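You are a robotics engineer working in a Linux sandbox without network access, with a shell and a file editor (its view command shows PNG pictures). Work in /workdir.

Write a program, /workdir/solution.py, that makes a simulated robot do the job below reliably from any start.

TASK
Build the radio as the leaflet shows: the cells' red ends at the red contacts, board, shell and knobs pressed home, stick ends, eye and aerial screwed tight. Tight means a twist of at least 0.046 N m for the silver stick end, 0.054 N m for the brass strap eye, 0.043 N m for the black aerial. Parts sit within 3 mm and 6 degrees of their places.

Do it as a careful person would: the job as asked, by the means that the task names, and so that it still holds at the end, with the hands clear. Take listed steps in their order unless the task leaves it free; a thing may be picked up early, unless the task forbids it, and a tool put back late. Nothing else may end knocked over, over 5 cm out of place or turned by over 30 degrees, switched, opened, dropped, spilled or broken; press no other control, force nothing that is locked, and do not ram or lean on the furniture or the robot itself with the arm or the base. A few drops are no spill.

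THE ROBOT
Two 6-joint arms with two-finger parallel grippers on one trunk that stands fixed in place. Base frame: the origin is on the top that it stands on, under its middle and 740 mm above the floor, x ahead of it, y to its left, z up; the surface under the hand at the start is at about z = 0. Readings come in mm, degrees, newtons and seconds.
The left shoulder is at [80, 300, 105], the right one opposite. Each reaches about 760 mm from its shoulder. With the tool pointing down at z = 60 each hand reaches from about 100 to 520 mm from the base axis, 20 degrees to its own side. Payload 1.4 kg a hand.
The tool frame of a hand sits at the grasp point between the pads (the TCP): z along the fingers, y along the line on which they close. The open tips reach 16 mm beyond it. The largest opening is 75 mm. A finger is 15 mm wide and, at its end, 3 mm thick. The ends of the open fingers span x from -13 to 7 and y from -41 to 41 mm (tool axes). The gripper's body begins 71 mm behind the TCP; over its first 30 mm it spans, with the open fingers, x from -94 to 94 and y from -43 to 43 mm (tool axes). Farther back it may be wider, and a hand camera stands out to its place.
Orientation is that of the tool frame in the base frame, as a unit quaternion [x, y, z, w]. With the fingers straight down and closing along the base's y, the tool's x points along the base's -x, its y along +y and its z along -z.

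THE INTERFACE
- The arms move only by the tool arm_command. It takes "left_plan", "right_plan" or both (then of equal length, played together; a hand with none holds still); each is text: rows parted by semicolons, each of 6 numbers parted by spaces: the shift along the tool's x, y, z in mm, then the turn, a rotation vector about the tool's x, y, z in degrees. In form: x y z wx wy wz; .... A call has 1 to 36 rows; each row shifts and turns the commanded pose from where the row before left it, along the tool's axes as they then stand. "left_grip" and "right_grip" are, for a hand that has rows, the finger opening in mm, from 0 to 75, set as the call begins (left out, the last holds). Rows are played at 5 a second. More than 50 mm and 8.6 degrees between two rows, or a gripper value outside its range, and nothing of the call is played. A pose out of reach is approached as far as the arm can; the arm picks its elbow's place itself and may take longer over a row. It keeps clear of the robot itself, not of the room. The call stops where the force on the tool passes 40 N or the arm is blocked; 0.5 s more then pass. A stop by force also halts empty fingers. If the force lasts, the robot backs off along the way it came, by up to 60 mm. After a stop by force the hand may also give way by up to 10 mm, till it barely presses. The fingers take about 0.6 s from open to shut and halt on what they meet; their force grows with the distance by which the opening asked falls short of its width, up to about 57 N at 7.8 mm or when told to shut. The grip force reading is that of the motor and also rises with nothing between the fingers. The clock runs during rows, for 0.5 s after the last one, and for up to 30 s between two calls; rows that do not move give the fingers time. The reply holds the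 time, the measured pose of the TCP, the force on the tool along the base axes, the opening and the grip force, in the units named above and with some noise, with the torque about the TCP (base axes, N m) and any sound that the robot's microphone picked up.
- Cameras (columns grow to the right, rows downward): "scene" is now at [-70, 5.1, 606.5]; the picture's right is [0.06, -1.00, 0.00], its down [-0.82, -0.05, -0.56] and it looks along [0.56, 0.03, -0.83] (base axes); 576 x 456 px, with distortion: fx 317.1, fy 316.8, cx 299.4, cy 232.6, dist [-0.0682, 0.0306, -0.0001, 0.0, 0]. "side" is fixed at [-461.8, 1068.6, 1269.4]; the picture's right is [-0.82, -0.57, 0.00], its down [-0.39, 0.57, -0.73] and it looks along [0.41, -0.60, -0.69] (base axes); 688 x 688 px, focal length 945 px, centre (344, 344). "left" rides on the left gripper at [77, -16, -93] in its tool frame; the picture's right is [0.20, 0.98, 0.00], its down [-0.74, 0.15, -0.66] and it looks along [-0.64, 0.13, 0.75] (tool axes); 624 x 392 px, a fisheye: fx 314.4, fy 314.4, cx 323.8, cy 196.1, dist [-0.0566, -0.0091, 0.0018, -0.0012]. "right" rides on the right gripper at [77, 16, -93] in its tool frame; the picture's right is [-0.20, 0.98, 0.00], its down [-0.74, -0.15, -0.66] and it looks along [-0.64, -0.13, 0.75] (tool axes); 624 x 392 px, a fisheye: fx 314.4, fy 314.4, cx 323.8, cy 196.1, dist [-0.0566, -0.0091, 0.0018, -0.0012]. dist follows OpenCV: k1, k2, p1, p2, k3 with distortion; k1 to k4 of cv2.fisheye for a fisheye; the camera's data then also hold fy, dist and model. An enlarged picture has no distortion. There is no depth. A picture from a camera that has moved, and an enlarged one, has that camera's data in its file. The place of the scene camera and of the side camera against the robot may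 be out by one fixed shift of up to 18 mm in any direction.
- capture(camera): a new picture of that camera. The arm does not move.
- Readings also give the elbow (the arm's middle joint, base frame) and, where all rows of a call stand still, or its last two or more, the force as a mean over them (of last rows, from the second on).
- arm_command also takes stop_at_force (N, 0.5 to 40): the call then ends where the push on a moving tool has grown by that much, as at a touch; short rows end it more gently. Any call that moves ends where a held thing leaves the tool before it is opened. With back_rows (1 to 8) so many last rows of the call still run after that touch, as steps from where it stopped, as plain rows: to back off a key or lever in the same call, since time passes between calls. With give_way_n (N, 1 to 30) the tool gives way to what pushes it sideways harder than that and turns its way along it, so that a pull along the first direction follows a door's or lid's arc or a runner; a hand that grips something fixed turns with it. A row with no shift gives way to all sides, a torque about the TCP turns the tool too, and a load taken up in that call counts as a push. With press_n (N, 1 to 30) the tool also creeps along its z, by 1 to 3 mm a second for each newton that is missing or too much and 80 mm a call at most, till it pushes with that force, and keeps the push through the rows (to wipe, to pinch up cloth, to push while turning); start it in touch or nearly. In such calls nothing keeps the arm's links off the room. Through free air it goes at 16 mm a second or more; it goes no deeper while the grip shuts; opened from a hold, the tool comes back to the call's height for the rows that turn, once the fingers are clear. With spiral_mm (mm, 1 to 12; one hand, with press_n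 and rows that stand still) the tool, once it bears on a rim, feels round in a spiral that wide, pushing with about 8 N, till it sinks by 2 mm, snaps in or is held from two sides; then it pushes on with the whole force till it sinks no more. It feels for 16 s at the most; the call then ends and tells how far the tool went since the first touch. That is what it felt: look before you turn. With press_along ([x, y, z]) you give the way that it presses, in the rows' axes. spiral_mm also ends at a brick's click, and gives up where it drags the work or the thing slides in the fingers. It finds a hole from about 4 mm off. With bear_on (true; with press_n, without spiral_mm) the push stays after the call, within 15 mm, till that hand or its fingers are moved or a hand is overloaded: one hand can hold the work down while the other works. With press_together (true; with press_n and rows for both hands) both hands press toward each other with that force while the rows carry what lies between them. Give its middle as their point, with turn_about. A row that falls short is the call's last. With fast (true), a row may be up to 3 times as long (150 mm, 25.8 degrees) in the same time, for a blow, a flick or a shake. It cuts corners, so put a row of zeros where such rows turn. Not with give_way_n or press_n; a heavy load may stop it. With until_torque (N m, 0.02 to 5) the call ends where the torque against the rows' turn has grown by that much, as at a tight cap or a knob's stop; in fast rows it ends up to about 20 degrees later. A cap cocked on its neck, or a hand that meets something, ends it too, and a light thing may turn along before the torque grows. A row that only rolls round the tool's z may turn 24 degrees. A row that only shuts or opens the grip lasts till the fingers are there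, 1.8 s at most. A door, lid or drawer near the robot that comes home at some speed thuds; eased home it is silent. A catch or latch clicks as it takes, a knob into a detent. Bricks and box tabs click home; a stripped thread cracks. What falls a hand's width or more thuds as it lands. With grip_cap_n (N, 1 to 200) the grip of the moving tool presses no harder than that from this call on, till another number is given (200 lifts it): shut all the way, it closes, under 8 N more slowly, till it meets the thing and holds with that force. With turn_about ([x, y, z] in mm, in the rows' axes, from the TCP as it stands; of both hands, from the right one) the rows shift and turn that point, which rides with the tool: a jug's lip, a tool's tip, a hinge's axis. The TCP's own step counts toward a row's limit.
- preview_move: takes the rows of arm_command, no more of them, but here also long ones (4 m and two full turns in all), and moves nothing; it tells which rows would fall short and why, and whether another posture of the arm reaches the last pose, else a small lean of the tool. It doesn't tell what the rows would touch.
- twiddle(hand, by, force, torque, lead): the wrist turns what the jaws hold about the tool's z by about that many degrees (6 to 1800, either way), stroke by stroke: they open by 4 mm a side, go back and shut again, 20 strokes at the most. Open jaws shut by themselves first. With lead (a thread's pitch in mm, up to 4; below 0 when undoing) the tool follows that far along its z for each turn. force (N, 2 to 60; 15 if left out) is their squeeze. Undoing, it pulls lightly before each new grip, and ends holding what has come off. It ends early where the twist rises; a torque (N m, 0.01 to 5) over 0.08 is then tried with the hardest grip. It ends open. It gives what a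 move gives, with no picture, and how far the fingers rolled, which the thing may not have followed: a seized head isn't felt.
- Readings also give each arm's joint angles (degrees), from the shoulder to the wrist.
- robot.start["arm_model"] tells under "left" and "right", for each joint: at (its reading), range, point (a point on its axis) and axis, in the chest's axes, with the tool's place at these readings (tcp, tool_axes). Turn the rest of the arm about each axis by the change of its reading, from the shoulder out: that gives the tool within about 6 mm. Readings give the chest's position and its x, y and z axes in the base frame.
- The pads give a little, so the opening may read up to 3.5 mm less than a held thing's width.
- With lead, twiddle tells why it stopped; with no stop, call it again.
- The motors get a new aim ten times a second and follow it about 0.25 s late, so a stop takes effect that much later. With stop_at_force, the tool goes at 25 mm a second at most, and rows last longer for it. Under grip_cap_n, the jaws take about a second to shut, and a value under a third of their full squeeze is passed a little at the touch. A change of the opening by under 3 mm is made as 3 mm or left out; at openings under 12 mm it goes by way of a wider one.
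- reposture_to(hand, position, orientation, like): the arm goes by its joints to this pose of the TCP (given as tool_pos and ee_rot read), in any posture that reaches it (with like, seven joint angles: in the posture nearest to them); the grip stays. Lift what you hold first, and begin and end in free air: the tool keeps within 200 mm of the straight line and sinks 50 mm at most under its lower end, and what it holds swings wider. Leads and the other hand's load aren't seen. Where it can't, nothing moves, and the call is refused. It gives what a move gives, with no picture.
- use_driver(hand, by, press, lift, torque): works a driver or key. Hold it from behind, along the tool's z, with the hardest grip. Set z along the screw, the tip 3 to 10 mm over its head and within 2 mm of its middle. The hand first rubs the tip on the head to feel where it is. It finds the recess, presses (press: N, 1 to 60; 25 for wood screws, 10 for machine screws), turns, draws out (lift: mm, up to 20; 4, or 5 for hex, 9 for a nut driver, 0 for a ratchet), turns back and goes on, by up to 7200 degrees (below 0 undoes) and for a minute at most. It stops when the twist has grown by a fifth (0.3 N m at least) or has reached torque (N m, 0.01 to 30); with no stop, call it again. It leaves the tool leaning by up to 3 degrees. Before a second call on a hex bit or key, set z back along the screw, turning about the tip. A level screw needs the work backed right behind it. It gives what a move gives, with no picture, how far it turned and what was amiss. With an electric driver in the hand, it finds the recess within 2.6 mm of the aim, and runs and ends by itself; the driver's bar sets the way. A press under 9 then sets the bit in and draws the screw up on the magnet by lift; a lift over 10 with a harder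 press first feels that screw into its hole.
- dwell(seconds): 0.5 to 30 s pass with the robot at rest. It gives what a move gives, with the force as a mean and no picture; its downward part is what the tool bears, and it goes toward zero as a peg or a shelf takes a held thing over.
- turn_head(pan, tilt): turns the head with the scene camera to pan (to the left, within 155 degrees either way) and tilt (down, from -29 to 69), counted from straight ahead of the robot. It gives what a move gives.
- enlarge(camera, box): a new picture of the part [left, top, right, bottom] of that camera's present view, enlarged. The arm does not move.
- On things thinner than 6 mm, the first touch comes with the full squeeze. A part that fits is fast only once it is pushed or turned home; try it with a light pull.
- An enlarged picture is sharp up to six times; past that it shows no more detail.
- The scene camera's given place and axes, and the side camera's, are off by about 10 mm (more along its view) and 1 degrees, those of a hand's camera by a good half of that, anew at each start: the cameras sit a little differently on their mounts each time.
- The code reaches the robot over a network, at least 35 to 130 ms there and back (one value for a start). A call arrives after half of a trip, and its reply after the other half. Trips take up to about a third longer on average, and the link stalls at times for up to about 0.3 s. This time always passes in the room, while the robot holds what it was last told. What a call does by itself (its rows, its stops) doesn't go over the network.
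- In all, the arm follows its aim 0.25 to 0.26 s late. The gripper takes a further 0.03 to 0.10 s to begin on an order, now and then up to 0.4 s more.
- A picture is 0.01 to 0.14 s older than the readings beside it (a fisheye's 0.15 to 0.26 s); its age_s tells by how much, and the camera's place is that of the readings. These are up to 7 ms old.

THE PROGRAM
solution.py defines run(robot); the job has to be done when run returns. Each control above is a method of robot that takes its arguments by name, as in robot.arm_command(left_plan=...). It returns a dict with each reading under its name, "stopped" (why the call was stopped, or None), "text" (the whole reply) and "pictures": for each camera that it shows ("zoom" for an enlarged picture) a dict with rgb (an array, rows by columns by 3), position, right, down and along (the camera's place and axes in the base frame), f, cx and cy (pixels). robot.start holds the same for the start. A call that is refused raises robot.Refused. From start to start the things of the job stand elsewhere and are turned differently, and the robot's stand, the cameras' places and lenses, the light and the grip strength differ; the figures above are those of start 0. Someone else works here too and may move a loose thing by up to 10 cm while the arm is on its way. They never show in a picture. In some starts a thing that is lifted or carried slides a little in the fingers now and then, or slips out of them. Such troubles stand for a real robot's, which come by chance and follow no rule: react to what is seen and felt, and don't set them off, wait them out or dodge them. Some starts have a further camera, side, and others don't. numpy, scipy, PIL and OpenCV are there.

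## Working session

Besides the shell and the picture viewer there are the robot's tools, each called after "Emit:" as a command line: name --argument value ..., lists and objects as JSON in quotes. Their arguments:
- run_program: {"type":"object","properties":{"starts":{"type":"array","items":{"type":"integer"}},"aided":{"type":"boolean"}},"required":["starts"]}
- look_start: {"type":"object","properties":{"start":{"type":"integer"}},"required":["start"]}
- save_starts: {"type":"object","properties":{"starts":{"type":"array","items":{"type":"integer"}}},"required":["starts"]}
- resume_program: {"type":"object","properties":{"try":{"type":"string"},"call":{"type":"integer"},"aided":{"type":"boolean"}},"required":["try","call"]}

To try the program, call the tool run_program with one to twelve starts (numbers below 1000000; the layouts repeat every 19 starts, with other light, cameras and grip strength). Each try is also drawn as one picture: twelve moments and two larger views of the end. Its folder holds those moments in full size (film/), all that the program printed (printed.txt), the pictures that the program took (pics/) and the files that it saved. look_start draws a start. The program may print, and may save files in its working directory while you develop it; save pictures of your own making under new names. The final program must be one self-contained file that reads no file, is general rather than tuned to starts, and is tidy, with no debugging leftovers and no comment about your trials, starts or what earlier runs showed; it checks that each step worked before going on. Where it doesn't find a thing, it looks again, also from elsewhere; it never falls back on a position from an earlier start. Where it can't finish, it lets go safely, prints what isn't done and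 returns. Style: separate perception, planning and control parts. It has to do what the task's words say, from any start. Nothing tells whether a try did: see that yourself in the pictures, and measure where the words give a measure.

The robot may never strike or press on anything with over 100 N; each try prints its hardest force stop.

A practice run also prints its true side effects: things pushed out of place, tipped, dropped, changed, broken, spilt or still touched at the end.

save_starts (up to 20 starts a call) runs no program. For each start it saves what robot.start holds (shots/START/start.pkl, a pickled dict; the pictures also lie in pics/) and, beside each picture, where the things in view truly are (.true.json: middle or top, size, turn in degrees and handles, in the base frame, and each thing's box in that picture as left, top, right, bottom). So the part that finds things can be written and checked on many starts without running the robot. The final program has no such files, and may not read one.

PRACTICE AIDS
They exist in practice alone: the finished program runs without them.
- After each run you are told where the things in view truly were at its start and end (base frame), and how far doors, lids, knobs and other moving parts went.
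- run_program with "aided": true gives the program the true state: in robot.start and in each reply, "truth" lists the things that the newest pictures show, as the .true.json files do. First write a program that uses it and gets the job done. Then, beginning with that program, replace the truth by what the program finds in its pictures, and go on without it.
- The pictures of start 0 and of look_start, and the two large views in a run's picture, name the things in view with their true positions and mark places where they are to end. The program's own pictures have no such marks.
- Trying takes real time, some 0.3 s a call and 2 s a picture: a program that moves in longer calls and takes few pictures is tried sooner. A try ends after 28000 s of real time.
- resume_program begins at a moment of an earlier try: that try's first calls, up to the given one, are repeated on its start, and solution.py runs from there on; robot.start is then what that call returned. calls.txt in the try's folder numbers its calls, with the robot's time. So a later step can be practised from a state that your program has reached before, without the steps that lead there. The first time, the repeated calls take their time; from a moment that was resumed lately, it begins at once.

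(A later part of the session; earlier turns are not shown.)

```bash
cd /workdir; cat src/a_geometry.py src/b_shape.py src/c_parts.py
```

```text
"""Builds the kit radio with two arms.

Parts of this file:
  geometry    poses and rotations
  shapes      what the kit's parts and the fingers look like
  perception  cameras, fitting shapes to pictures, finding parts
  arms        kinematics and the correction of the readings by sight
  planning    grasps, views, free places and paths
  control     moves and the skills made of them
  job         the leaflet's steps

Lengths are in mm, angles in degrees, forces in N. Poses are 4 x 4 matrices.
"""
import functools
import itertools
from dataclasses import dataclass, replace

import cv2
import numpy as np
from scipy.spatial import ConvexHull
from scipy.spatial.transform import Rotation


class Setback(Exception):
    """A step went otherwise than planned."""


# ======================================================================
# Geometry
# ======================================================================

X, Y, Z = np.eye(3)
DOWN = np.diag([-1.0, 1.0, -1.0])  # fingers straight down, hand camera toward the robot
UPWARD = np.outer(np.eye(4)[2], np.eye(4)[3])  # added to poses, it lifts them by a millimetre


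def rot_x(angle):
    c, s = np.cos(np.radians(angle)), np.sin(np.radians(angle))
    return np.array([[1, 0, 0], [0, c, -s], [0, s, c]])


def rot_y(angle):
    c, s = np.cos(np.radians(angle)), np.sin(np.radians(angle))
    return np.array([[c, 0, s], [0, 1, 0], [-s, 0, c]])


def rot_z(angle):
    c, s = np.cos(np.radians(angle)), np.sin(np.radians(angle))
    return np.array([[c, -s, 0], [s, c, 0], [0, 0, 1]])


def turn(vector):
    """Rotation matrix of a rotation vector."""
    return cv2.Rodrigues(np.radians(np.asarray(vector, float)))[0]


def turn_vector(R):
    return Rotation.from_matrix(R).as_rotvec(degrees=True)


def pose(position=(0, 0, 0), R=None):
    T = np.eye(4)
    T[:3, 3] = position
    if R is not None:
        T[:3, :3] = R
    return T


def inverse(T):
    return pose(-T[:3, :3].T @ T[:3, 3], T[:3, :3].T)


def apply(T, points):
    return np.asarray(points, float) @ T[:3, :3].T + T[:3, 3]


def shifted(T, shift):
    return pose(T[:3, 3] + shift, T[:3, :3])


def step_between(A, B):
    """Shift and turn, along A's own axes, that lead from pose A to pose B."""
    D = inverse(A) @ B
    return np.r_[D[:3, 3], turn_vector(D[:3, :3])]


def stepped(T, step):
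    return T @ pose(step[:3], turn(step[3:]))


def norm(vectors):
    return np.linalg.norm(vectors, axis=-1)


def unit(vectors):
    vectors = np.asarray(vectors, float)
    return vectors / (norm(vectors)[..., None] + 1e-12)


def angle_between(a, b):
    return np.degrees(np.arccos(np.clip(unit(a) @ unit(b), -1, 1)))


def turn_onto(a, b):
    """Smallest rotation that takes direction a to direction b."""
    axis = np.cross(a, b)
    if norm(axis) < 1e-9:
        axis = np.cross(a, X if abs(unit(a)[0]) < 0.9 else Y)
    return turn(unit(axis) * angle_between(a, b))


def heading(vector):
    return np.degrees(np.arctan2(vector[1], vector[0]))


# ======================================================================
# Shapes
# ======================================================================

def circle(count, start=0, end=360):
    """Level unit vectors, evenly spread between two headings."""
    a = np.radians(start + (end - start) * (np.arange(count) + 0.5) / count)
    return np.c_[np.cos(a), np.sin(a), 0 * a]


class Shape:
    """A rigid thing as a camera sees it: edges, painted spots, and convex solids that hide them."""

    SKIN = 0.25  # solids hide only what lies deeper than this behind their surface

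    def __init__(self, spacing=1.0):
        self.spacing = spacing
        self.edges = np.zeros((0, 6))    # point, tangent
        self.rounds = np.zeros((0, 8))   # slices of round bodies: centre, axis, radius, taper
        self.spots = np.zeros((0, 6))    # point, normal
        self.paints = np.zeros(0, str)   # the colour of each spot
        self.solids = []                 # corner points of each convex solid
        self._planes = None

    def _fractions(self, length):
        count = max(1, round(length / self.spacing))
        return (np.arange(count)[:, None] + 0.5) / count

    def line(self, a, b):
        a, b = np.array(a, float), np.array(b, float)
        points = a + self._fractions(norm(b - a)) * (b - a)
        self.edges = np.vstack([self.edges, np.c_[points, 0 * points + unit(b - a)]])
        return self

    def arc(self, centre, radius, start=0, end=360):
        radial = circle(max(round((end - start) / 36), round(np.radians(end - start) * radius / self.spacing)), start, end)
        self.edges = np.vstack([self.edges, np.c_[centre + radius * radial, np.cross(Z, radial)]])
        return self

    def rectangle(self, centre, size, radius=0):
        """A level outline, with round corners if a radius is given."""
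        half = np.r_[size, 0] / 2
        for k, signs in enumerate([(1, 1, 0), (-1, 1, 0), (-1, -1, 0), (1, -1, 0)]):
            inner = centre + (half - radius) * signs
            following = centre + (half - radius) * [-signs[1], signs[0], 0]
            out = rot_z(90 * k) @ Y * radius
            self.line(inner + out, following + out)
            if radius:
                self.arc(inner, radius, 90 * k, 90 * k + 90)
        return self

    def paint(self, colour, points, normal=Z):
        if colour:
            points = np.atleast_2d(points).astype(float)
            self.spots = np.vstack([self.spots, np.c_[points, 0 * points + normal]])
            self.paints = np.r_[self.paints, [colour] * len(points)]
        return self

    def solid(self, corners):
        self.solids.append(np.array(corners, float))
        self._planes = None
        return self

    def block(self, xy, size, low, high):
        """An upright box that hides what lies behind it, without edges of its own."""
        return self.solid([(xy[0] + i * size[0] / 2, xy[1] + j * size[1] / 2, z)
                           for i in (-1, 1) for j in (-1, 1) for z in (low, high)])

    def box(self, xy, size, low, high, colour=None, top=True):
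        """An upright box; its top stays unpainted if top is false."""
        self.rectangle(np.r_[xy, low], size).rectangle(np.r_[xy, high], size)
        for signs in itertools.product((-0.5, 0.5), repeat=2):
            self.line(np.r_[xy + np.multiply(size, signs), low], np.r_[xy + np.multiply(size, signs), high])
        centre, half = np.r_[xy, (low + high) / 2], np.r_[size, high - low] / 2
        for k, side in itertools.product(range(3), (-1, 1)):
            if top or (k, side) != (2, 1):
                face = np.roll([(side, u, v) for u in (-0.75, 0, 0.75) for v in (-0.75, 0, 0.75)], k, axis=1)
                self.paint(colour, centre + half * face, side * np.eye(3)[k])
        return self.block(xy, size, low, high)

    def lathe(self, xy, profile, rims=(), colour=None):
        """An upright round body from (height, radius) pairs; rims lists the pairs that show as edges."""
        for (z0, r0), (z1, r1) in zip(profile, profile[1:]):
            if z1 <= z0:
                continue
            taper = (r1 - r0) / (z1 - z0)
            for along in self._fractions(np.hypot(z1 - z0, r1 - r0))[:, 0]:
                self.rounds = np.vstack([self.rounds, np.r_[xy, z0 + along * (z1 - z0), Z, r0 + along * (r1 - r0), taper]])
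            self.solid(np.vstack([np.r_[xy, z] + r * circle(16) for z, r in ((z0, r0), (z1, r1))]))
            rings = min(6, round((z1 - z0) / 6)) if min(r0, r1) > 3 else 0
            for along in (np.arange(rings) + 0.5) / max(rings, 1):
                ring = np.r_[xy, z0 + along * (z1 - z0)] + (r0 + along * (r1 - r0)) * circle(10)
                self.paint(colour, ring, unit(circle(10) - taper * Z))
        for k in rims:
            self.arc(np.r_[xy, profile[k][0]], profile[k][1])
        return self

    def hoop(self, centre, radius, wire, colour):
        """A level ring of round wire."""
        radial = circle(round(2 * np.pi * radius / self.spacing))
        slices = np.c_[centre + radius * radial, np.cross(Z, radial), np.tile((wire, 0), (len(radial), 1))]
        self.rounds = np.vstack([self.rounds, slices])
        for a, b in zip(circle(12), np.roll(circle(12), 1, axis=0)):
            self.solid([centre + (radius + u) * d + v * Z for d in (a, b) for u, v, _ in wire * circle(6)])
        for side in (-1, 1):
            self.paint(colour, centre + radius * circle(8) + side * wire * Z, side * Z)
        return self

    def add(self, other, T=np.eye(4)):
        def moved(rows):
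            return np.c_[apply(T, rows[:, :3]), rows[:, 3:6] @ T[:3, :3].T, rows[:, 6:]]
        self.edges = np.vstack([self.edges, moved(other.edges)])
        self.rounds = np.vstack([self.rounds, moved(other.rounds)])
        self.spots = np.vstack([self.spots, moved(other.spots)])
        self.paints = np.r_[self.paints, other.paints]
        for corners in other.solids:
            self.solid(apply(T, corners))
        return self

    def corners(self):
        return np.vstack(self.solids)

    def planes(self):
        """The faces of all solids as rows (normal, offset), and the row at which each solid begins."""
        if self._planes is None:
            faces = [hull_faces(corners.round(4).tobytes()) for corners in self.solids]
            self._planes = np.vstack(faces).astype(np.float32), np.cumsum([0] + [len(f) for f in faces[:-1]])
        return self._planes

    def edges_from(self, eye):
        """Edge points and tangents, with the outlines that the round bodies have from this eye."""
        centres, axes, radii, tapers = np.split(self.rounds, [3, 6, 7], axis=1)
        height = ((eye - centres) * axes).sum(axis=1, keepdims=True)
        across = eye - centres - height * axes
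        cosine = (radii + tapers * height) / (norm(across)[:, None] + 1e-9)
        sideways = np.sqrt(np.clip(1 - cosine ** 2, 0, 1)) * np.cross(axes, unit(across))
        rows = [self.edges]
        for out in (cosine * unit(across) + sideways, cosine * unit(across) - sideways):
            rows.append(np.c_[centres + radii * out, unit(axes + tapers * out)][np.abs(cosine[:, 0]) < 1])
        return np.split(np.vstack(rows), 2, axis=1)

    def hides(self, points, eye, skin=SKIN):
        """For each point: does a solid lie between it and the eye?"""
        if not self.solids or not len(points):
            return np.zeros(len(points), bool)
        planes, starts = self.planes()
        at_point = planes[:, :3] @ points.T.astype(np.float32) + planes[:, 3:] + np.float32(skin)
        at_eye = planes[:, :3] @ eye[:, None].astype(np.float32) + planes[:, 3:] + np.float32(skin)
        change = at_point - at_eye
        crossing = at_point / np.where(np.abs(change) < 1e-6, np.float32(1e-6), change)
        enters = change > -1e-6
        first = np.maximum.reduceat(np.where(enters, crossing, 0), starts)
        last = np.minimum.reduceat(np.where(enters, 1, crossing), starts)
        return (np.maximum(first, 0) < np.minimum(last, 1)).any(axis=0)

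    def distance(self, points):
        """A lower bound of each point's distance from the solids, below zero inside them."""
        planes, starts = self.planes()
        return np.maximum.reduceat(planes[:, :3] @ points.T.astype(np.float32) + planes[:, 3:], starts).min(axis=0)


@functools.lru_cache(maxsize=4096)
def hull_faces(corner_bytes):
    return np.unique(ConvexHull(np.frombuffer(corner_bytes).reshape(-1, 3)).equations.round(4), axis=0)


# ======================================================================
# Shapes: the kit and the hand
#
# The radio's frame lies on the mat under the middle of the back shell,
# x to the right and y away from the robot. A part's frame lies in the
# middle of its underside, z up as it is built in.
# ======================================================================

O = (0, 0)
MAT_TOP = 8.0
MAT_CENTRE, MAT_SIZE = (0, 40), (840, 300)
THREAD_LENGTH, THREAD_TURN = 2.6, 1080.0


def mat_shape():
    """The mat with the jig, and the pegs and cradles that are part of it."""
    mat = Shape(3.0).rectangle(np.r_[MAT_CENTRE, 0], MAT_SIZE).block(MAT_CENTRE, MAT_SIZE, -MAT_TOP, 0)
    for side in (-1, 1):
        mat.box((side * 93.9, 0), (6, 60), 0, 4.8).box((0, side * 81.8), (70, 6), 0, 4.8)
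    for peg in [(-135, 45), (150, 140), (310, 65), (360, 65)]:
        mat.block(peg, (3.5, 3.5), 0, 7)
    for cradle in itertools.product((126, 174), (-74, -56, -24, -6)):
        mat.block(cradle, (6, 4), 0, 4)
    return mat


def leaflet_shape(width, foot):
    """The sheet on its stand, leaning back from the foot, as a stair of blocks."""
    sheet = Shape()
    for k in range(12):
        sheet.block((0, foot + 85 + 6.5 * k), (width, 170 - 13 * k), -MAT_TOP, 21 * (k + 1))
    return sheet


def stand_shape():
    """What the robot itself has standing on the table, in the base frame."""
    stand = Shape().lathe(O, [(0, 52), (48, 52)]).lathe(O, [(48, 38), (300, 38)])
    for side in (-1, 1):
        stand.block((60, side * 300), (72, 202), 0, 8).lathe((60, side * 300), [(0, 45), (95, 45)])
    return stand


def back_shape():
    back = Shape(1.5).block(O, (175, 151), 0, 4)
    back.paint('shell', [(x, y, 4) for x in (-65, -45, 45, 65) for y in (-36, -8, 16)])
    back.rectangle([0, 0, 12], (180, 156), 7.3).rectangle([0, 0, 12], (173.9, 149.9), 4.3)
    back.rectangle([0, 0, 0], (180, 156), 7.3)

    def pocket(xy, size):
        inner, wall = np.add(size, 0.87), 2.3
        for height, outline in [(4, inner), (10.8, inner), (4, inner + 2 * wall), (12, inner + 2 * wall)]:
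            back.rectangle(np.r_[xy, height], outline)
        for k in range(4):
            a, b = inner / 2 if k % 2 == 0 else inner[::-1] / 2
            section = [(0, 0), (0, 10.8), (wall - 0.3, 12), (wall, 12), (wall, 0)]
            corners = np.array([(a + out, end * (b + wall), z) for out, z in section for end in (-1, 1)])
            back.solid(corners @ rot_z(90 * k).T + np.r_[xy, 0])

    for side in (-1, 1):
        back.block((side * 88.5, 0), (3, 146), 0, 12).block((0, side * 76.5), (170, 3), 0, 12)
        for y in (38, -30):
            back.block((-side * 85.5, side * y), (2.4, 16), 0, 18)
        back.block((side * 27, 73.5), (12, 2.4), 0, 18)
        pocket((side * 54, 4), (42, 42))
        pocket((side * 73, 56), (16, 20))
        back.lathe((side * 44, 55), [(4, 6.95), (30, 6.95), (30, 4), (38.3, 4), (38.3, 3), (45.8, 3), (47, 2.27)],
                   (0, 1, 3, 6))
        back.lathe((side * 17, 25), [(9, 1.6), (14, 1.6), (15, 0.9)], (2,))
        back.box((side * 42, -60), (48, 8), 4, 5.5)
        for end in (-1, 1):
            back.box((side * 42 + end * 34.33, -60), (2.1, 9.8), 4, 17.8)
            for y in (-70.75, -49.25):
                back.box((side * 42 + end * 22, y), (5.8, 2.3), 4, 15.3)
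    pocket((0, 55), (44, 26))
    pocket((0, -33), (54, 20))
    back.block((0, -73.5), (9, 2.4), 0, 18).box((0, 14), (39.9, 29.9), 4, 8.9)
    return back.lathe((0, -11), [(4, 4), (36, 4), (36, 2.5), (43.5, 2.5), (45, 1.5)], (1, 4))


def board_shape():
    board = Shape().rectangle([0, 0, 3], (42, 32), 2.2).rectangle([0, 0, 0], (42, 32), 2.2).block(O, (41.4, 31.4), 0, 3)
    board.box((0, -2.5), (23.8, 16.8), 3, 14, 'silver').rectangle([0, 11, 4], (22.3, 4.1))
    board.paint('black', [(x, 11, 4) for x in (-9, -5.5, -2, 2, 5.5, 9)])
    for side in (-1, 1):
        board.arc([side * 17, 11, 3], 1.95)
        for y in (-12, -8, -4, 0):
            board.rectangle([side * 17, y, 3], (4.2, 2.2)).paint('brass', (side * 17, y, 3))
        board.paint('green', [(side * x, y, 3) for x, y in [(17, 5), (14, 6), (13, 14), (4, 14.5), (4, -14), (10, -14)]])
    return board.paint('green', [(x, y, 0) for x in (-12, 0, 12) for y in (-10, 0, 10)], -Z)


def cell_shape():
    cell = Shape(1.2).lathe(O, [(-32.5, 8.4), (-31.9, 9.05), (22, 9.05)], (0, 2), 'yellow')
    cell.lathe(O, [(22, 9.05), (30.9, 9.05), (31.5, 8.4)], (2,), 'red')
    return cell.lathe(O, [(31.5, 3.2), (32.5, 3.2)], (1,))


def module_shape():
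    module = Shape().box(O, (43.7, 25.7), 0.15, 24.9, 'purple')
    return module.lathe(O, [(24.9, 4.25), (34.9, 4.25), (34.9, 3), (41.5, 3), (43, 2)], (0, 1, 4))


def display_shape():
    display = Shape().box(O, (53.7, 19.7), 0.15, 27.6, 'black', top=False).rectangle([0, 0, 28.3], (44.1, 15.1))
    for x, y, length, width in [(-11.9, 0, 15.1, 9.1), (9.3, 3, 20.4, 3.2), (5.8, -2.9, 13.3, 3.2)]:
        display.rectangle([x, y, 28.3], (length, width))
    display.paint('black', [(x, y, 28.3) for x in (-17, -12, -7) for y in (-2.5, 0, 2.5)])
    return display.paint('screen', [(x, y, 28.3) for x in (14.5, 17, 19.5) for y in (-5, -2.5, 0)])


def gimbal_shape(colour):
    gimbal = Shape().box(O, (41.7, 41.7), 0.15, 25, colour)
    gimbal.lathe(O, [(25, 14), (29, 12.8), (32.3, 10.3), (35, 6.8), (36.2, 3.5)], (0,), 'black')
    return gimbal.lathe(O, [(36.2, 3.5), (37.4, 3.5), (37.4, 2.05), (45.4, 2.05), (47, 1.05)], (1, 4))


def switch_shape():
    switch = Shape().box(O, (15.7, 19.7), 0.15, 25.1, 'orange')
    return switch.lathe(O, [(25.1, 3.4), (33, 3.4), (33, 1.6), (45.6, 2.35), (48.1, 1.55)], (0, 1, 4))


def front_shape():
    front = Shape(1.5).rectangle([0, 0, 25], (180, 156), 7.4).rectangle([0, 0, 0], (180, 156), 7.4)
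    front.rectangle([0, -33, 25], (45.8, 15.8)).arc([0, 55, 25], 5.8).arc([0, -11, 25], 5.1)
    front.paint('black', [(x, -33, 25) for x in (-15, -5, 5, 15)])
    for side in (-1, 1):
        front.arc([side * 54, 4, 25], 15.95).arc([side * 54, 4, 25], 20.8)
        front.arc([side * 73, 56, 25], 4.8).arc([side * 44, 55, 25], 5.3)
        front.paint('black', [side * 54, 4, 25] + 18.4 * circle(4))
        front.paint('white', [(side * x, y, 25) for x in (28, 80) for y in (-68, -45, -18, 32, 70)])
    rounded = [(i * 82.6, j * 70.6, z) + 7.4 * out for i in (-1, 1) for j in (-1, 1) for z in (0, 25) for out in circle(16)]
    return front.solid(rounded)


def eye_shape():
    eye = Shape(0.8).lathe(O, [(0, 8), (9.9, 8), (11.1, 6.75)], (0, 1, 2), 'brass').arc([0, 0, 0], 2.8)
    return eye.add(Shape(0.8).hoop(np.zeros(3), 6.5, 1.45, 'brass'), pose((0, 0, 17), rot_x(90)))


def knob_shape():
    knob = Shape(0.8).lathe(O, [(0, 8.5), (14.8, 8.55), (16, 7.3)], (0, 1, 2), 'black').arc([0, 0, 0], 3.3)
    return knob.paint('black', 4 * circle(4) + 16 * Z).paint('black', 6 * circle(4), -Z)


def stick_end_shape():
    end = Shape(0.7).lathe(O, [(0, 6.03), (18.7, 6.05), (20, 4.8)], (0, 1, 2), 'silver')
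    return end.arc([0, 0, 0], 2.3).paint('silver', 2 * circle(3) + 20 * Z)


def aerial_shape():
    aerial = Shape(1.2).lathe(O, [(0, 7), (11.2, 7)], (0, 1), 'brass')
    return aerial.lathe(O, [(11.2, 6.2), (38.5, 6), (75.7, 4.2), (79, 2.8)], (3,), 'black')


@functools.lru_cache(maxsize=64)
def finger_shape(opening):
    """Both fingers in the tool's frame, as far as the hand's camera sees them."""
    fingers = Shape(1.5)
    for side in (-1, 1):
        def at(x, y, z):
            return x - 0.6, side * (y + opening / 2 + 0.08), z - 1.3
        front = [at(6.5, 0, 16), at(6.75, 0, 0), at(7.3, 2.3, -40)]
        outer = [at(6.5, 2.77, 16), at(6.9, 7.4, -11.3), at(7.3, 18.9, -40)]
        back = [at(-5.4, 0, 16), at(-27.4, 0.6, -10), at(-44.4, 1.7, -30)]
        for chain in (front, outer, back, [outer[0], front[0], back[0]]):
            for a, b in zip(chain, chain[1:]):
                fingers.line(a, b)
        fingers.solid(front[:2] + outer[:2] + back[:2] + [at(-5.4, 1, 16)])
        fingers.solid(front[1:] + outer[1:] + back[1:] + [at(7.5, 30, -62), at(7.5, 3, -62), at(-80, 3, -62)])
    return fingers


@dataclass(frozen=True)
class Hold:
    """Two opposite faces of a part by which the fingers can take it."""
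    centre: tuple   # the point between them, in the part's frame
    closing: tuple  # the direction across them; None for any direction across a round part
    width: float
    depth: float    # how far past the centre the fingertips go, coming from above


@dataclass(eq=False)
class Kind:
    name: str
    shape: Shape
    colour: str       # the colour by which it is found
    symmetry: int     # it looks the same this many times in a turn about its z; 0 if it is round
    rests: list       # the directions of its own frame that can point up when it lies on the table
    holds: list
    seats: list       # its poses in the radio's frame
    fastening: str    # 'set', 'press' or 'screw'
    entry: float      # height above its seat at which it first can touch its guides
    torque: float = 0.0
    spare: float = 0.0  # it is let go this far above its seat, where the fingers have no room to go on
    crown: tuple = None  # where the fingertips can press it home

    def __post_init__(self):
        self.corners = self.shape.corners()
        self.middle = (self.corners.min(axis=0) + self.corners.max(axis=0)) / 2
        self.radius = norm(self.corners - self.middle).max()
        self.spins = 0 if self.holds[0].closing is None else self.symmetry  # its symmetry to the fingers
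        self.depth_error = 0.6 + 22 / self.radius  # of the distance that its size in a picture tells
        self.stop = THREAD_LENGTH if self.fastening == 'screw' else self.spare  # it slides down to this height


def seats(*places, R=None):
    return [pose(place, R) for place in places]


def box_holds(size, height, depth):
    return [Hold((0, 0, height), tuple(axis), width, depth) for axis, width in zip((X, Y), size)]


MAT, BACK, STAND = mat_shape(), back_shape(), stand_shape()
WALLS = Shape().block((710, 0), (200, 2000), 0, 2000)
ANY_LEAFLET = leaflet_shape(760, 222)
BOARD = Kind('main board', board_shape(), 'silver', 1, [Z, -Z], [Hold((0, -2.5, 9), tuple(X), 24, 4.5)],
             seats((0, 14, 9)), 'press', 6, crown=(0, -2.5, 14))
CELL = Kind('cell', cell_shape(), 'yellow', 0, [X, Z, -Z], [Hold((0, 0, 0), None, 18, 4)],
            seats((-41.8, -60, 14.5), (42.2, -60, 14.5), R=rot_y(90)), 'set', 13, spare=3.5)
MODULE = Kind('radio module', module_shape(), 'purple', 2, [Z, X, Y], box_holds((44, 26), 17, 5),
              seats((0, 55, 4)), 'set', 8)
DISPLAY = Kind('display', display_shape(), 'black', 1, [Z, Y, -Y, -Z, X, -X], box_holds((54, 20), 18, 5),
               seats((0, -33, 4)), 'set', 8)
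RED_GIMBAL = Kind('red gimbal', gimbal_shape('red'), 'red', 4, [Z, X], box_holds((42, 42), 17, 5),
                  seats((-54, 4, 4)), 'set', 8)
BLUE_GIMBAL = Kind('blue gimbal', gimbal_shape('blue'), 'blue', 4, [Z, X], box_holds((42, 42), 17, 5),
                   seats((54, 4, 4)), 'set', 8)
SWITCH = Kind('switch', switch_shape(), 'orange', 2, [Z, X, Y], box_holds((16, 20), 17, 5),
              seats((-73, 56, 4), (73, 56, 4)), 'set', 8)
FRONT = Kind('front shell', front_shape(), 'white', 1, [Z], [Hold((0, -59.25, 21), tuple(Y), 37.5, 3)],
             seats((0, 0, 12)), 'press', 18, spare=4, crown=(0, 15, 25))
EYE = Kind('strap eye', eye_shape(), 'brass', 2, [Z, Y, X, X + Y, X - Y], [Hold((0, 0, 6), None, 16, 3.5)],
           seats((0, -11, 37)), 'screw', 8, 0.054)
KNOB = Kind('knob', knob_shape(), 'black', 0, [Z, X, -Z], [Hold((0, 0, 8), None, 17, 4)],
            seats((-44, 55, 38.3), (44, 55, 38.3)), 'press', 8.7, crown=(0, 0, 16))
STICK_END = Kind('stick end', stick_end_shape(), 'silver', 0, [Z, X, -Z], [Hold((0, 0, 12), None, 12, 6)],
                 seats((-54, 4, 43.3), (54, 4, 43.3)), 'screw', 7.7, 0.046)
AERIAL = Kind('aerial', aerial_shape(), 'black', 0, [Z, X], [Hold((0, 0, 7), None, 14, 4)],
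              seats((0, 55, 38.9)), 'screw', 8.1, 0.043)
LEAFLET_ORDER = [BOARD, CELL, MODULE, DISPLAY, RED_GIMBAL, BLUE_GIMBAL, SWITCH, FRONT, EYE, KNOB, STICK_END, AERIAL]
```

```bash
cd /workdir; cat src/d_camera.py src/e_fit.py src/f_find.py src/g_map.py
```

```text
# ======================================================================
# Perception: cameras
# ======================================================================

class Lens:
    """Projects points of a camera's frame into its plain, distorted picture."""

    def __init__(self, data):
        self.focal = np.array([data['f'], data.get('fy', data['f'])])
        self.centre = np.array([data['cx'], data['cy']])
        self.size = np.array(data['rgb'].shape[1::-1])
        self.fisheye = data.get('model') == 'fisheye'
        self.dist = np.r_[data.get('dist', []), np.zeros(5)]

    def pixels(self, points):
        points = np.atleast_2d(points)
        k = self.dist
        radius = norm(points[:, :2]) + 1e-9
        if self.fisheye:
            t = np.arctan2(radius, points[:, 2])
            bent = t * (1 + k[0] * t ** 2 + k[1] * t ** 4 + k[2] * t ** 6 + k[3] * t ** 8)
        else:
            t = radius / np.maximum(points[:, 2], 1e-6)
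            bent = t * (1 + k[0] * t ** 2 + k[1] * t ** 4 + k[4] * t ** 6)
        return self.centre + self.focal * points[:, :2] * (bent / radius)[:, None]


def camera_pose(data):
    axes = np.array([data['right'], data['down'], data['along']], float).T
    u, _, v = np.linalg.svd(axes)
    return pose(data['position'], u @ v)


class Picture:
    """An enlarged, undistorted picture, with the camera's pose T as well as it is known."""

    def __init__(self, data, T=None, hiders=()):
        self.rgb = np.asarray(data['rgb'])
        self.f = data['f']
        self.centre = np.array([data['cx'], data['cy']], float)
        self.size = np.array(self.rgb.shape[1::-1])
        self.T = camera_pose(data) if T is None else T
        self.hiders = list(hiders)  # the camera's own hand, if it has one
        self.tones = cv2.GaussianBlur(np.log(self.rgb.astype(np.float32) + 12), (0, 0), 0.8)

    @property
    def eye(self):
        return self.T[:3, 3]

    def project(self, points):
        local = apply(inverse(self.T), points)
        return self.centre + self.f * local[..., :2] / np.maximum(local[..., 2:], 1e-6)

    def rays(self, pixels):
        flat = (np.asarray(pixels, float) - self.centre) / self.f
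        return np.concatenate([flat, np.ones_like(flat[..., :1])], axis=-1) @ self.T[:3, :3].T

    def at_height(self, pixels, height):
        rays = self.rays(pixels)
        return self.eye + rays * (height - self.eye[2]) / np.minimum(rays[..., 2:], -1e-3)

    def scale(self, point):
        """Pixels to the mm at this point."""
        return self.f / apply(inverse(self.T), point)[..., 2]

    def contains(self, pixels, margin=0):
        return ((pixels >= margin) & (pixels <= self.size - 1 - margin)).all(axis=-1)

    def sample(self, layer, pixels):
        pixels = np.asarray(pixels, np.float32)
        if not pixels.size:
            return np.zeros(pixels.shape[:-1] + layer.shape[2:])
        grid = pixels.reshape(len(pixels), -1, 2)
        values = cv2.remap(layer, grid, None, cv2.INTER_LINEAR, borderMode=cv2.BORDER_REPLICATE)
        return values.reshape(pixels.shape[:-1] + layer.shape[2:])


# ======================================================================
# Perception: fitting a shape to the edges in pictures
# ======================================================================

EDGE_CONTRAST = 0.035  # change of log colour per pixel at which an edge counts half


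@dataclass
class Fit:
    T: np.ndarray            # the shape's pose
    support: float           # share of the visible edge points that lie on an edge of the picture
    length: float            # mm of edge that were in view
    information: np.ndarray  # inverse covariance of a step along the shape's own axes


def hidden(points, eye, hiders):
    """For each point: does one of the hiders, given as (shape, pose, skin), stand in front of it?"""
    behind = np.zeros(len(points), bool)
    for shape, T, skin in hiders:
        back = inverse(T)
        behind |= shape.hides(apply(back, points), apply(back, eye), skin)
    return behind


class Outline:
    """The edge points of a shape that one picture can show."""

    def __init__(self, picture, shape, T, hiders=(), limit=900):
        eye = apply(inverse(T), picture.eye)
        points, tangents = shape.edges_from(eye)
        world = apply(T, points)
        keep = np.flatnonzero(picture.contains(picture.project(world), 4) & (picture.scale(world) > 0)
                              & (norm(np.cross(tangents, unit(points - eye))) > 0.25))
        stride = len(keep) // (2 * limit) + 1
        keep = keep[::stride]
        keep = keep[~shape.hides(points[keep], eye)]
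        keep = keep[~hidden(world[keep], picture.eye, hiders)]
        self.picture, self.chosen, self.points, self.tangents = picture, keep, points[keep], tangents[keep]
        self.spacing = shape.spacing * stride
        self.pixels = picture.project(world[keep])
        self.scale = picture.scale(world[keep])
        along = unit(picture.project(apply(T, self.points + 0.1 * self.tangents)) - self.pixels)
        self.normals = np.c_[-along[:, 1], along[:, 0]]
        self.found = self.strength = None

    def search(self, reach, count=4):
        """Notes the strongest edges within reach (mm) across each point, as offsets in pixels."""
        scale = np.median(self.scale)
        pitch = max(1.0, reach * scale / 16)
        half = int(np.ceil(reach * scale / pitch)) + 4
        offsets = pitch * np.arange(-half, half + 1)
        along = self.normals @ [[0, -1], [1, 0]]
        sideways = np.linspace(-1, 1, 5) * max(1.5, 0.5 * scale * min(self.spacing, 2.0))
        grid = (self.pixels[:, None, None] + offsets[:, None] * self.normals[:, None, None]
                + sideways[:, None, None] * along[:, None, None])
        profile = self.picture.sample(self.picture.tones, grid).mean(axis=1)
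        slope = norm(profile[:, 3:-1] - profile[:, 1:-3] + 0.5 * (profile[:, 4:] - profile[:, :-4])) / 4
        left, middle, right = slope[:, :-2], slope[:, 1:-1], slope[:, 2:]
        peaks = np.where((middle >= left) & (middle > right), middle, 0)
        best = np.argsort(-peaks, axis=1)[:, :count]
        left, middle, right, peaks = (np.take_along_axis(a, best, 1) for a in (left, middle, right, peaks))
        between = np.clip(0.5 * (left - right) / np.minimum(left - 2 * middle + right, -1e-9), -0.5, 0.5)
        self.found = offsets[best + 3] + pitch * between
        self.strength = peaks ** 2 / (peaks ** 2 + EDGE_CONTRAST ** 2)
        return self

    def misses(self, T):
        """How far (mm) each noted edge lies from its point at pose T, and how a step of T moves the point."""
        to_camera = inverse(self.picture.T) @ T
        local = apply(to_camera, self.points)
        pixels = self.picture.centre + self.picture.f * local[:, :2] / local[:, 2:]
        moved = ((pixels - self.pixels) * self.normals).sum(axis=1)
        pull = np.c_[self.normals, -(self.normals * local[:, :2]).sum(axis=1) / local[:, 2]] @ to_camera[:3, :3]
        return (self.found - moved[:, None]) / self.scale[:, None], np.c_[pull, np.radians(np.cross(self.points, pull))]

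    def blur(self, spread):
        """The spread (mm) to allow, which is never finer than the pixels."""
        return np.hypot(spread, 0.8 / self.scale)

    def votes(self, misses, spread):
        return self.strength * np.exp(-0.5 * (misses / self.blur(spread)[:, None]) ** 2)


def belief(T, shift, tilt, spin=None, axes=np.eye(3)):
    """Information matrix for steps of T, from tolerances along and about the given world axes."""
    shift, turns = np.broadcast_to(shift, 3), np.broadcast_to(tilt, 3).astype(float)
    if spin is not None:
        turns[2] = spin
    local = np.kron(np.eye(2), axes.T @ T[:3, :3])
    return local.T @ np.diag(1.0 / np.r_[shift, turns] ** 2) @ local


def fit_shape(pictures, shape, T, prior, hiders=None, reaches=(4.0, 2.0, 1.0), expected=None):
    """Moves the shape from pose T until its edges lie on those of the pictures.

    The prior (an information matrix) holds it near the expected pose, or else near T.
    hiders gives for each picture the (shape, pose, skin) of what may stand in front.
    """
    expected = T if expected is None else expected
    hiders = hiders or [()] * len(pictures)
    information, outlines = np.zeros((6, 6)), []
    for reach in reaches:
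        outlines = [Outline(p, shape, T, h) for p, h in zip(pictures, hiders)]
        outlines = [o.search(reach) for o in outlines if len(o.points) > 5]
        for spread in reach * np.array([0.5, 0.35, 0.25, 0.17, 0.12, 0.12]):
            information, gradient = np.zeros((6, 6)), -prior @ step_between(expected, T)
            for outline in outlines:
                misses, slopes = outline.misses(T)
                votes = outline.votes(misses, spread)
                votes /= votes.sum(axis=1, keepdims=True) + 0.25
                votes *= (outline.spacing / 5.0 / outline.blur(max(spread / 2, 0.12)) ** 2)[:, None]
                information += (slopes.T * votes.sum(axis=1)) @ slopes
                gradient += slopes.T @ (votes * misses).sum(axis=1)
            T = stepped(T, np.linalg.solve(information + prior, gradient))
    length = sum(o.spacing * len(o.points) for o in outlines)
    agreeing = sum(o.spacing * o.votes(o.misses(T)[0], 0.25).max(axis=1).sum() for o in outlines)
    return Fit(T, agreeing / max(length, 1.0), length, information)


# ======================================================================
# Perception: finding a part in a picture
# ======================================================================

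# Each colour as log red/green, log blue/green, the spread of these, and its
# range of log brightness against the mat.
PAINTS = {
    'red': (1.00, -0.09, 0.28, -1.7, 1.0), 'orange': (0.58, -0.88, 0.22, -1.2, 1.0),
    'yellow': (0.15, -0.95, 0.22, -0.6, 1.5), 'brass': (0.10, -0.76, 0.25, -1.0, 1.2),
    'blue': (-0.66, 0.48, 0.25, -1.1, 1.0), 'purple': (0.50, 0.76, 0.25, -1.5, 1.0),
    'green': (-0.72, -0.38, 0.18, -1.2, 0.0), 'screen': (-0.13, -0.21, 0.18, -0.1, 1.5),
    'black': (-0.04, 0.00, 0.30, -4.0, -0.55), 'silver': (-0.03, -0.02, 0.19, -0.75, 1.5),
    'shell': (-0.04, 0.04, 0.2, -1.6, 0.1), 'white': (0.01, -0.01, 0.15, 0.0, 1.5), 'mat': (-0.37, -0.22, 0.14, -1.0, 1.0)}
EDGE_DIRECTIONS = 8


def hue_likeness(tones, colour):
    red, blue, spread = PAINTS[colour][:3]
    distance = (tones[..., 0] - tones[..., 1] - red) ** 2 + (tones[..., 2] - tones[..., 1] - blue) ** 2
    return np.exp(-0.5 * (distance / spread ** 2) ** 2)


def mat_brightness(tones):
    """The log brightness that the mat has in this light, from the mat or else from the table."""
    tones = tones[::4, ::4].reshape(-1, 3)
    green = hue_likeness(tones, 'mat') > 0.5
    return np.median(tones[green, 1]) if green.mean() > 0.1 else np.percentile(tones[:, 1], 70) - 0.3


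def likeness(tones, level, colour):
    """How well, from 0 to 1, these pixels show the colour."""
    low, high = PAINTS[colour][3:]
    brightness = tones[..., 1] - level
    return hue_likeness(tones, colour) * np.clip(0.5 + 3 * np.minimum(brightness - low, high - brightness), 0, 1)


def structure(tones):
    """The entries xx, yy, xy of the structure tensor of each pixel."""
    gx, gy = cv2.Sobel(tones, cv2.CV_32F, 1, 0) / 8, cv2.Sobel(tones, cv2.CV_32F, 0, 1) / 8
    return (gx * gx).sum(axis=2), (gy * gy).sum(axis=2), (gx * gy).sum(axis=2)


def visible_spots(picture, shape, T, hiders=()):
    """Pixels, colours and weights of the painted spots that the picture can show."""
    eye = apply(inverse(T), picture.eye)
    points, normals = shape.spots[:, :3], shape.spots[:, 3:]
    pixels = picture.project(apply(T, points))
    keep = np.flatnonzero(((unit(eye - points) * normals).sum(axis=1) > 0.25) & picture.contains(pixels, 2))
    keep = keep[~shape.hides(points[keep], eye)]
    keep = keep[~hidden(apply(T, points[keep]), picture.eye, hiders)]
    _, group, counts = np.unique(shape.paints[keep], return_inverse=True, return_counts=True)
    weights = counts[group] ** -0.5
    return pixels[keep], shape.paints[keep], weights / max(weights.sum(), 1e-9)


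def colour_agreement(picture, shape, T, hiders=()):
    pixels, colours, weights = visible_spots(picture, shape, T, hiders)
    tones, level = picture.sample(picture.tones, pixels), mat_brightness(picture.tones)
    return sum(likeness(tones[colours == c], level, c) @ weights[colours == c] for c in set(colours))


class Matcher:
    """Slides the looks of a shape over a coarse cut-out of a picture."""

    RADIUS = 24  # pixels that the shape's radius takes in the cut-out

    def __init__(self, picture, shape, centre, radius, reach):
        self.picture, self.shape, self.colours = picture, shape, sorted(set(shape.paints))
        scale = picture.scale(centre)
        self.zoom = min(1.0, self.RADIUS / (radius * scale))
        self.reach = int(np.ceil(reach * scale * self.zoom))
        half = int(1.7 * radius * scale * self.zoom) + self.reach
        self.origin = picture.project(centre) - half / self.zoom
        smooth = cv2.GaussianBlur(picture.tones, (0, 0), 0.4 / self.zoom)
        to_cut = self.zoom * np.c_[np.eye(2), -self.origin]
        tones = cv2.warpAffine(smooth, to_cut, (2 * half + 1,) * 2, borderMode=cv2.BORDER_REPLICATE)
        xx, yy, xy = structure(tones)
        direction, strength = np.arctan2(2 * xy, xx - yy) / 2, (xx + yy) / (xx + yy + 0.05 ** 2)
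        layers = [cv2.GaussianBlur(strength * np.cos(direction - np.pi * k / EDGE_DIRECTIONS) ** 8, (0, 0), 0.8)
                  for k in range(EDGE_DIRECTIONS)]
        level = mat_brightness(picture.tones)
        layers += [likeness(tones, level, colour) for colour in self.colours]
        self.windows = np.lib.stride_tricks.sliding_window_view(
            np.array(layers, np.float32), (2 * self.reach + 1,) * 2, axis=(1, 2))

    def _votes(self, layers, pixels):
        cells = np.round((pixels - self.origin) * self.zoom).astype(int) - self.reach
        columns, rows = np.clip(cells, 0, self.windows.shape[1] - 1).T
        return self.windows[layers, rows, columns]

    def slide(self, T, middle, hiders=()):
        """The best score of the shape so turned, and its pose there, at the same height."""
        outline = Outline(self.picture, self.shape, T, hiders, limit=80)
        if len(outline.points) < 10:
            return 0.0, T
        directions = np.arctan2(outline.normals[:, 1], outline.normals[:, 0]) * EDGE_DIRECTIONS / np.pi
        scores = self._votes(np.round(directions).astype(int) % EDGE_DIRECTIONS, outline.pixels).mean(axis=0)
        pixels, colours, weights = visible_spots(self.picture, self.shape, T, hiders)
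        if len(pixels):
            layers = EDGE_DIRECTIONS + np.searchsorted(self.colours, colours)
            scores = scores + 0.4 * np.tensordot(weights, self._votes(layers, pixels), 1)
        row, column = np.unravel_index(scores.argmax(), scores.shape)
        centre = apply(T, middle)
        pixel = self.picture.project(centre) + (np.array([column, row]) - self.reach) / self.zoom
        return scores.max(), shifted(T, self.picture.at_height(pixel, centre[2]) - centre)


def narrowing(reach):
    """Search reaches that halve down to about a millimetre."""
    return np.geomspace(max(reach, 2.0), 1.0, max(2, round(np.log2(reach)) + 1))


def resting_turns(kind, step=8.0):
    """All the ways in which a part of this kind can lie on a level surface."""
    for up in kind.rests:
        period = 360 if abs(up[2]) < 0.5 else 360 / kind.symmetry if kind.symmetry else step
        for yaw in np.linspace(0, period, round(period / step), endpoint=False):
            yield rot_z(yaw) @ turn_onto(up, Z)


def underside(shape, T):
    """Points along the edges and the lowest lines of a shape at pose T."""
    centres, axes, radii = shape.rounds[:, :3], shape.rounds[:, 3:6], shape.rounds[:, 6:7]
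    lowest = centres - radii * unit(T[2, :3] - axes * (axes @ T[2, :3])[:, None])
    return apply(T, np.vstack([shape.edges[:, :3], lowest]))


def same_look(kind, A, B, shift=4.0, angle=20.0):
    """Do two poses of a part come to the same, as far as its symmetry lets one tell?"""
    if norm(apply(A, kind.middle) - apply(B, kind.middle)) > shift:
        return False
    return norm(step_between(A, nearest_twin(kind.symmetry, B, A))[3:]) < angle


def nearest_twin(symmetry, T, like):
    """Among the poses that this symmetry makes the same as T, the one that is turned most like the other."""
    D = T[:3, :3].T @ like[:3, :3]
    spin = np.degrees(np.arctan2(D[1, 0] - D[0, 1], D[0, 0] + D[1, 1]))
    if symmetry:
        spin = round(spin * symmetry / 360) * 360 / symmetry
    return T @ pose(R=rot_z(spin))


@dataclass
class Sighting:
    T: np.ndarray
    score: float         # from 0 to 1, by edges and colours
    lead: float = 1.0    # by how much it beats the best different reading of the picture


def judge(picture, kind, fit, hiders=()):
    colours = colour_agreement(picture, kind.shape, fit.T, hiders)
    return Sighting(fit.T, fit.support * (0.3 + 0.7 * colours) if fit.length > kind.radius else 0.0)


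def along_sight(picture, kind, T, point, expected, tolerances):
    """Slides a fitted part along the line of sight to one of its points, toward where that point is expected."""
    seen, weights = apply(T, point), np.power(tolerances, -2.0)
    ray = unit(seen - picture.eye)
    return shifted(T, ray * (weights * ray @ (expected - seen)) / (weights @ ray ** 2 + kind.depth_error ** -2))


def fit_resting(picture, kind, T, ground, hiders=()):
    """Fits a part that rests on the ground, a height map: level if it can be, else leaning."""
    shape, reaches = kind.shape, narrowing(0.14 * kind.radius)

    def settled(T):
        points = underside(shape, T)
        return shifted(T, -Z * (points[:, 2] - ground.floor(points)).min())

    fit = fit_shape([picture], shape, T, belief(T, (10, 10, 1), 0.7, 15), [hiders], reaches)
    fit = leaning = fit_shape([picture], shape, fit.T, belief(T, (10, 10, 3), 0.7, 15), [hiders], reaches[-1:], T)
    for tolerance, reach in ((5, reaches), (2, reaches[-2:])):
        expected = settled(leaning.T)
        leaning = fit_shape([picture], shape, leaning.T, belief(expected, (10, 10, tolerance), 10, 15),
                            [hiders], reach, expected)
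    uneven = np.ptp(ground.floor(underside(shape, leaning.T)[:, None] + 4 * circle(4))) > 1
    if leaning.support > fit.support + (0.03 if uneven or kind is EYE else 0.08):
        fit = leaning
    sighting = judge(picture, kind, fit, hiders)
    expected = apply(settled(fit.T), kind.middle)
    sighting.T = along_sight(picture, kind, fit.T, kind.middle, expected, (99, 99, 0.5))
    return sighting


def locate(picture, kind, near, reach, ground, hiders=(), tries=5):
    """Looks for a resting part within reach of a point, however it may lie."""
    floor = ground.floor(near[None])[0]
    matcher = Matcher(picture, kind.shape, near, kind.radius, reach + 0.5 * kind.radius)
    matches = []
    for R in resting_turns(kind):
        height = floor - ((kind.corners - kind.middle) @ R[2]).min()
        centre = picture.at_height(picture.project(near), height)
        matches.append(matcher.slide(pose(centre - R @ kind.middle, R), kind.middle, hiders))
    matches.sort(key=lambda match: -match[0])
    starts = []
    for score, T in matches:
        if len(starts) < tries and score > 0.8 * matches[0][0] and not any(same_look(kind, T, S) for S in starts):
            starts.append(T)
    sightings = []
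    for T in starts:
        centre = apply(T, kind.middle)
        lift = ground.floor(centre[None])[0] - floor
        T = shifted(T, picture.at_height(picture.project(centre), centre[2] + lift) - centre)
        sightings.append(fit_resting(picture, kind, T, ground, hiders))
    return best_of(kind, sightings)


def best_of(kind, sightings):
    best = max(sightings, key=lambda s: s.score)
    rivals = [s.score for s in sightings if not same_look(kind, s.T, best.T, kind.radius / 2, 35)]
    return Sighting(best.T, best.score, best.score - max(rivals, default=0.0))


def find_radio(picture, guess, reach, yaws, tilt):
    """Fits the back shell to a picture whose camera may be far from where it is thought to be."""
    matcher = Matcher(picture, BACK, guess[:3, 3], 75, reach)
    matches = sorted((matcher.slide(guess @ pose(R=rot_z(yaw)), 8 * Z, picture.hiders) for yaw in yaws), key=lambda m: -m[0])
    fits = []
    for T, first in itertools.product([matches[0][1], guess, matches[1][1]], (6, 14)):
        fit = fit_shape([picture], BACK, T, belief(T, 20, tilt), [picture.hiders], narrowing(first))
        fits.append(fit_shape([picture], BACK, fit.T, belief(T, 40, 2 * tilt), [picture.hiders], (2, 1, 0.7)))
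        if fits[-1].support > 0.68:
            break
    return max(fits, key=lambda fit: fit.support)


def find_fingers(pictures, openings):
    """Fits the fingers to pictures that are posed in the tool's frame, each with its own opening."""
    prior, first = belief(np.eye(4), 6, 0.6), finger_shape(openings[0])
    starts = [pose(shift) for shift in itertools.product((-7, 0, 7), (-6, 0, 6), (-7, 0, 7))]
    rough = [fit_shape(pictures[:1], first, T, prior, reaches=(4, 2), expected=np.eye(4)) for T in starts]
    T = max(rough, key=lambda fit: fit.support).T
    return [fit_shape([picture], finger_shape(opening), T, prior, reaches=(2, 1, 0.7), expected=np.eye(4))
            for picture, opening in zip(pictures, openings)]


def fit_held(picture, kind, T, tolerances):
    """Fits a part between the fingers, where it is expected or else where it has slid or swung to.

    The tolerances tell how far the point at which it is held may have moved along the base's axes.
    """
    axes, hiders = picture.tool[:3, :3], [picture.hiders]
    held_at = apply(inverse(T) @ picture.tool, 12 * Z)

    def fitted(start, slide, swing, reaches):
        fit = fit_shape([picture], kind.shape, start, belief(T, (slide, 0.5, slide), (0.5, swing, 0.5), axes=axes),
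                        hiders, reaches, T)
        return fit_shape([picture], kind.shape, fit.T, belief(T, slide + 2, (0.5, swing, 0.5), axes=axes),
                         hiders, (1, 0.8), T)

    firm = fitted(T, 0.8, 0.6, (3, 1.5))
    hinge = picture.tool @ pose(12 * Z)
    starts = [shifted(T, -drop * Z) for drop in (0, 5)]
    starts += [hinge @ pose(R=rot_y(swing)) @ inverse(hinge) @ T for swing in (-12, 12)]
    loose = max((fitted(start, 4, 10, (5, 2.5, 1.5)) for start in starts), key=lambda fit: fit.support)
    sighting = judge(picture, kind, loose if loose.support > firm.support + 0.06 else firm, picture.hiders)
    sighting.T = along_sight(picture, kind, sighting.T, held_at, hinge[:3, 3], tolerances)
    return sighting


def come_to_rest(kind, T, ground):
    """The pose into which a part that is let go at pose T will most likely settle."""
    upward = T[2, :3]
    choices = [Z, -Z, unit(upward * (1, 1, 0))] if not kind.spins else [side * axis for side in (1, -1) for axis in (X, Y, Z)]
    R = turn_onto(T[:3, :3] @ max(choices, key=lambda up: up @ upward), Z) @ T[:3, :3]
    centre = apply(T, kind.middle)
    centre[2] = ground.floor(centre) - ((kind.corners - kind.middle) @ R[2]).min()
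    return pose(centre - R @ kind.middle, R)


# ======================================================================
# Perception: what stands where
# ======================================================================

class HeightMap:
    """The height of whatever stands on the table, in cells of a millimetre."""

    ORIGIN, SIZE = np.array([-150, -700]), (1000, 1550)
    MARGINS = (1, 3, 6, 12, 18, 24)

    def __init__(self, things):
        """things lists (shape, pose) pairs."""
        self.heights = np.zeros(self.SIZE, np.float32)
        solids = [apply(T, corners) for shape, T in things for corners in shape.solids]
        for corners in sorted(solids, key=lambda c: c[:, 2].max()):
            outline = cv2.convexHull(np.round(16 * (corners[:, :2] - self.ORIGIN)[:, ::-1]).astype(np.int32))
            cv2.fillConvexPoly(self.heights, outline, float(corners[:, 2].max()), shift=4)

    @staticmethod
    def _disc(radius):
        return cv2.getStructuringElement(cv2.MORPH_ELLIPSE, (2 * radius + 1,) * 2)

    def _widened(self):
        layers = [self.heights]
        for growth in np.diff(np.r_[0, self.MARGINS]):
            layers.append(cv2.dilate(layers[-1], self._disc(growth)))
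        return np.array(layers[1:])

    def _narrowed(self):
        return cv2.erode(self.heights, self._disc(2))

    def _cells(self, points):
        return tuple(np.clip((points[..., k] - self.ORIGIN[k] + 0.5).astype(int), 0, self.SIZE[k] - 1) for k in (0, 1))

    def height(self, points, level):
        """The greatest height within the margin of this level around each point."""
        return self._widened[(np.minimum(level, len(self.MARGINS) - 1), *self._cells(points))]

    def floor(self, points):
        """The height of what is wide enough to carry a part at these points."""
        return self._narrowed[self._cells(points)]


@dataclass(eq=False)
class Part:
    kind: Kind
    T: np.ndarray = None  # None while it is in a hand or its place is unknown
    seat: int = None      # which of its kind's seats it has been put on
    sure: bool = True     # false while it is open which end of it has the hole


class Bench:
    """The table with the arms, the radio, the leaflet and the parts."""

    def __init__(self, arms, radio):
        self.arms, self.radio = arms, radio
        self.leaflet = (ANY_LEAFLET, np.eye(4))
        self.parts = [Part(kind) for kind in LEAFLET_ORDER for _ in kind.seats]

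    def seat_pose(self, kind, seat):
        return self.radio @ kind.seats[seat]

    def placed(self, without=None):
        return [part for part in self.parts if part.T is not None and part is not without]

    def heights(self, without=None):
        fixed = [(MAT, self.radio), (BACK, self.radio), (WALLS, self.radio), (STAND, np.eye(4)),
                 (self.leaflet[0], self.radio @ self.leaflet[1])]
        return HeightMap(fixed + [(part.kind.shape, part.T) for part in self.placed(without)])

    def hiders(self, picture, point, radius, without=None):
        """What may stand between a picture's camera and a ball around this point."""
        def in_the_way(centre, size):
            sight = point - picture.eye
            along = np.clip((centre - picture.eye) @ sight / (sight @ sight), 0, 1)
            return norm(picture.eye + along * sight - centre) < size + radius
        things = [(part.kind.shape, part.T, 1.0) for part in self.placed(without)
                  if in_the_way(apply(part.T, part.kind.middle), part.kind.radius)]
        if without is not BACK and in_the_way(self.radio[:3, 3], 120):
            things.append((BACK, self.radio, 1.0))
        return things + picture.hiders
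```

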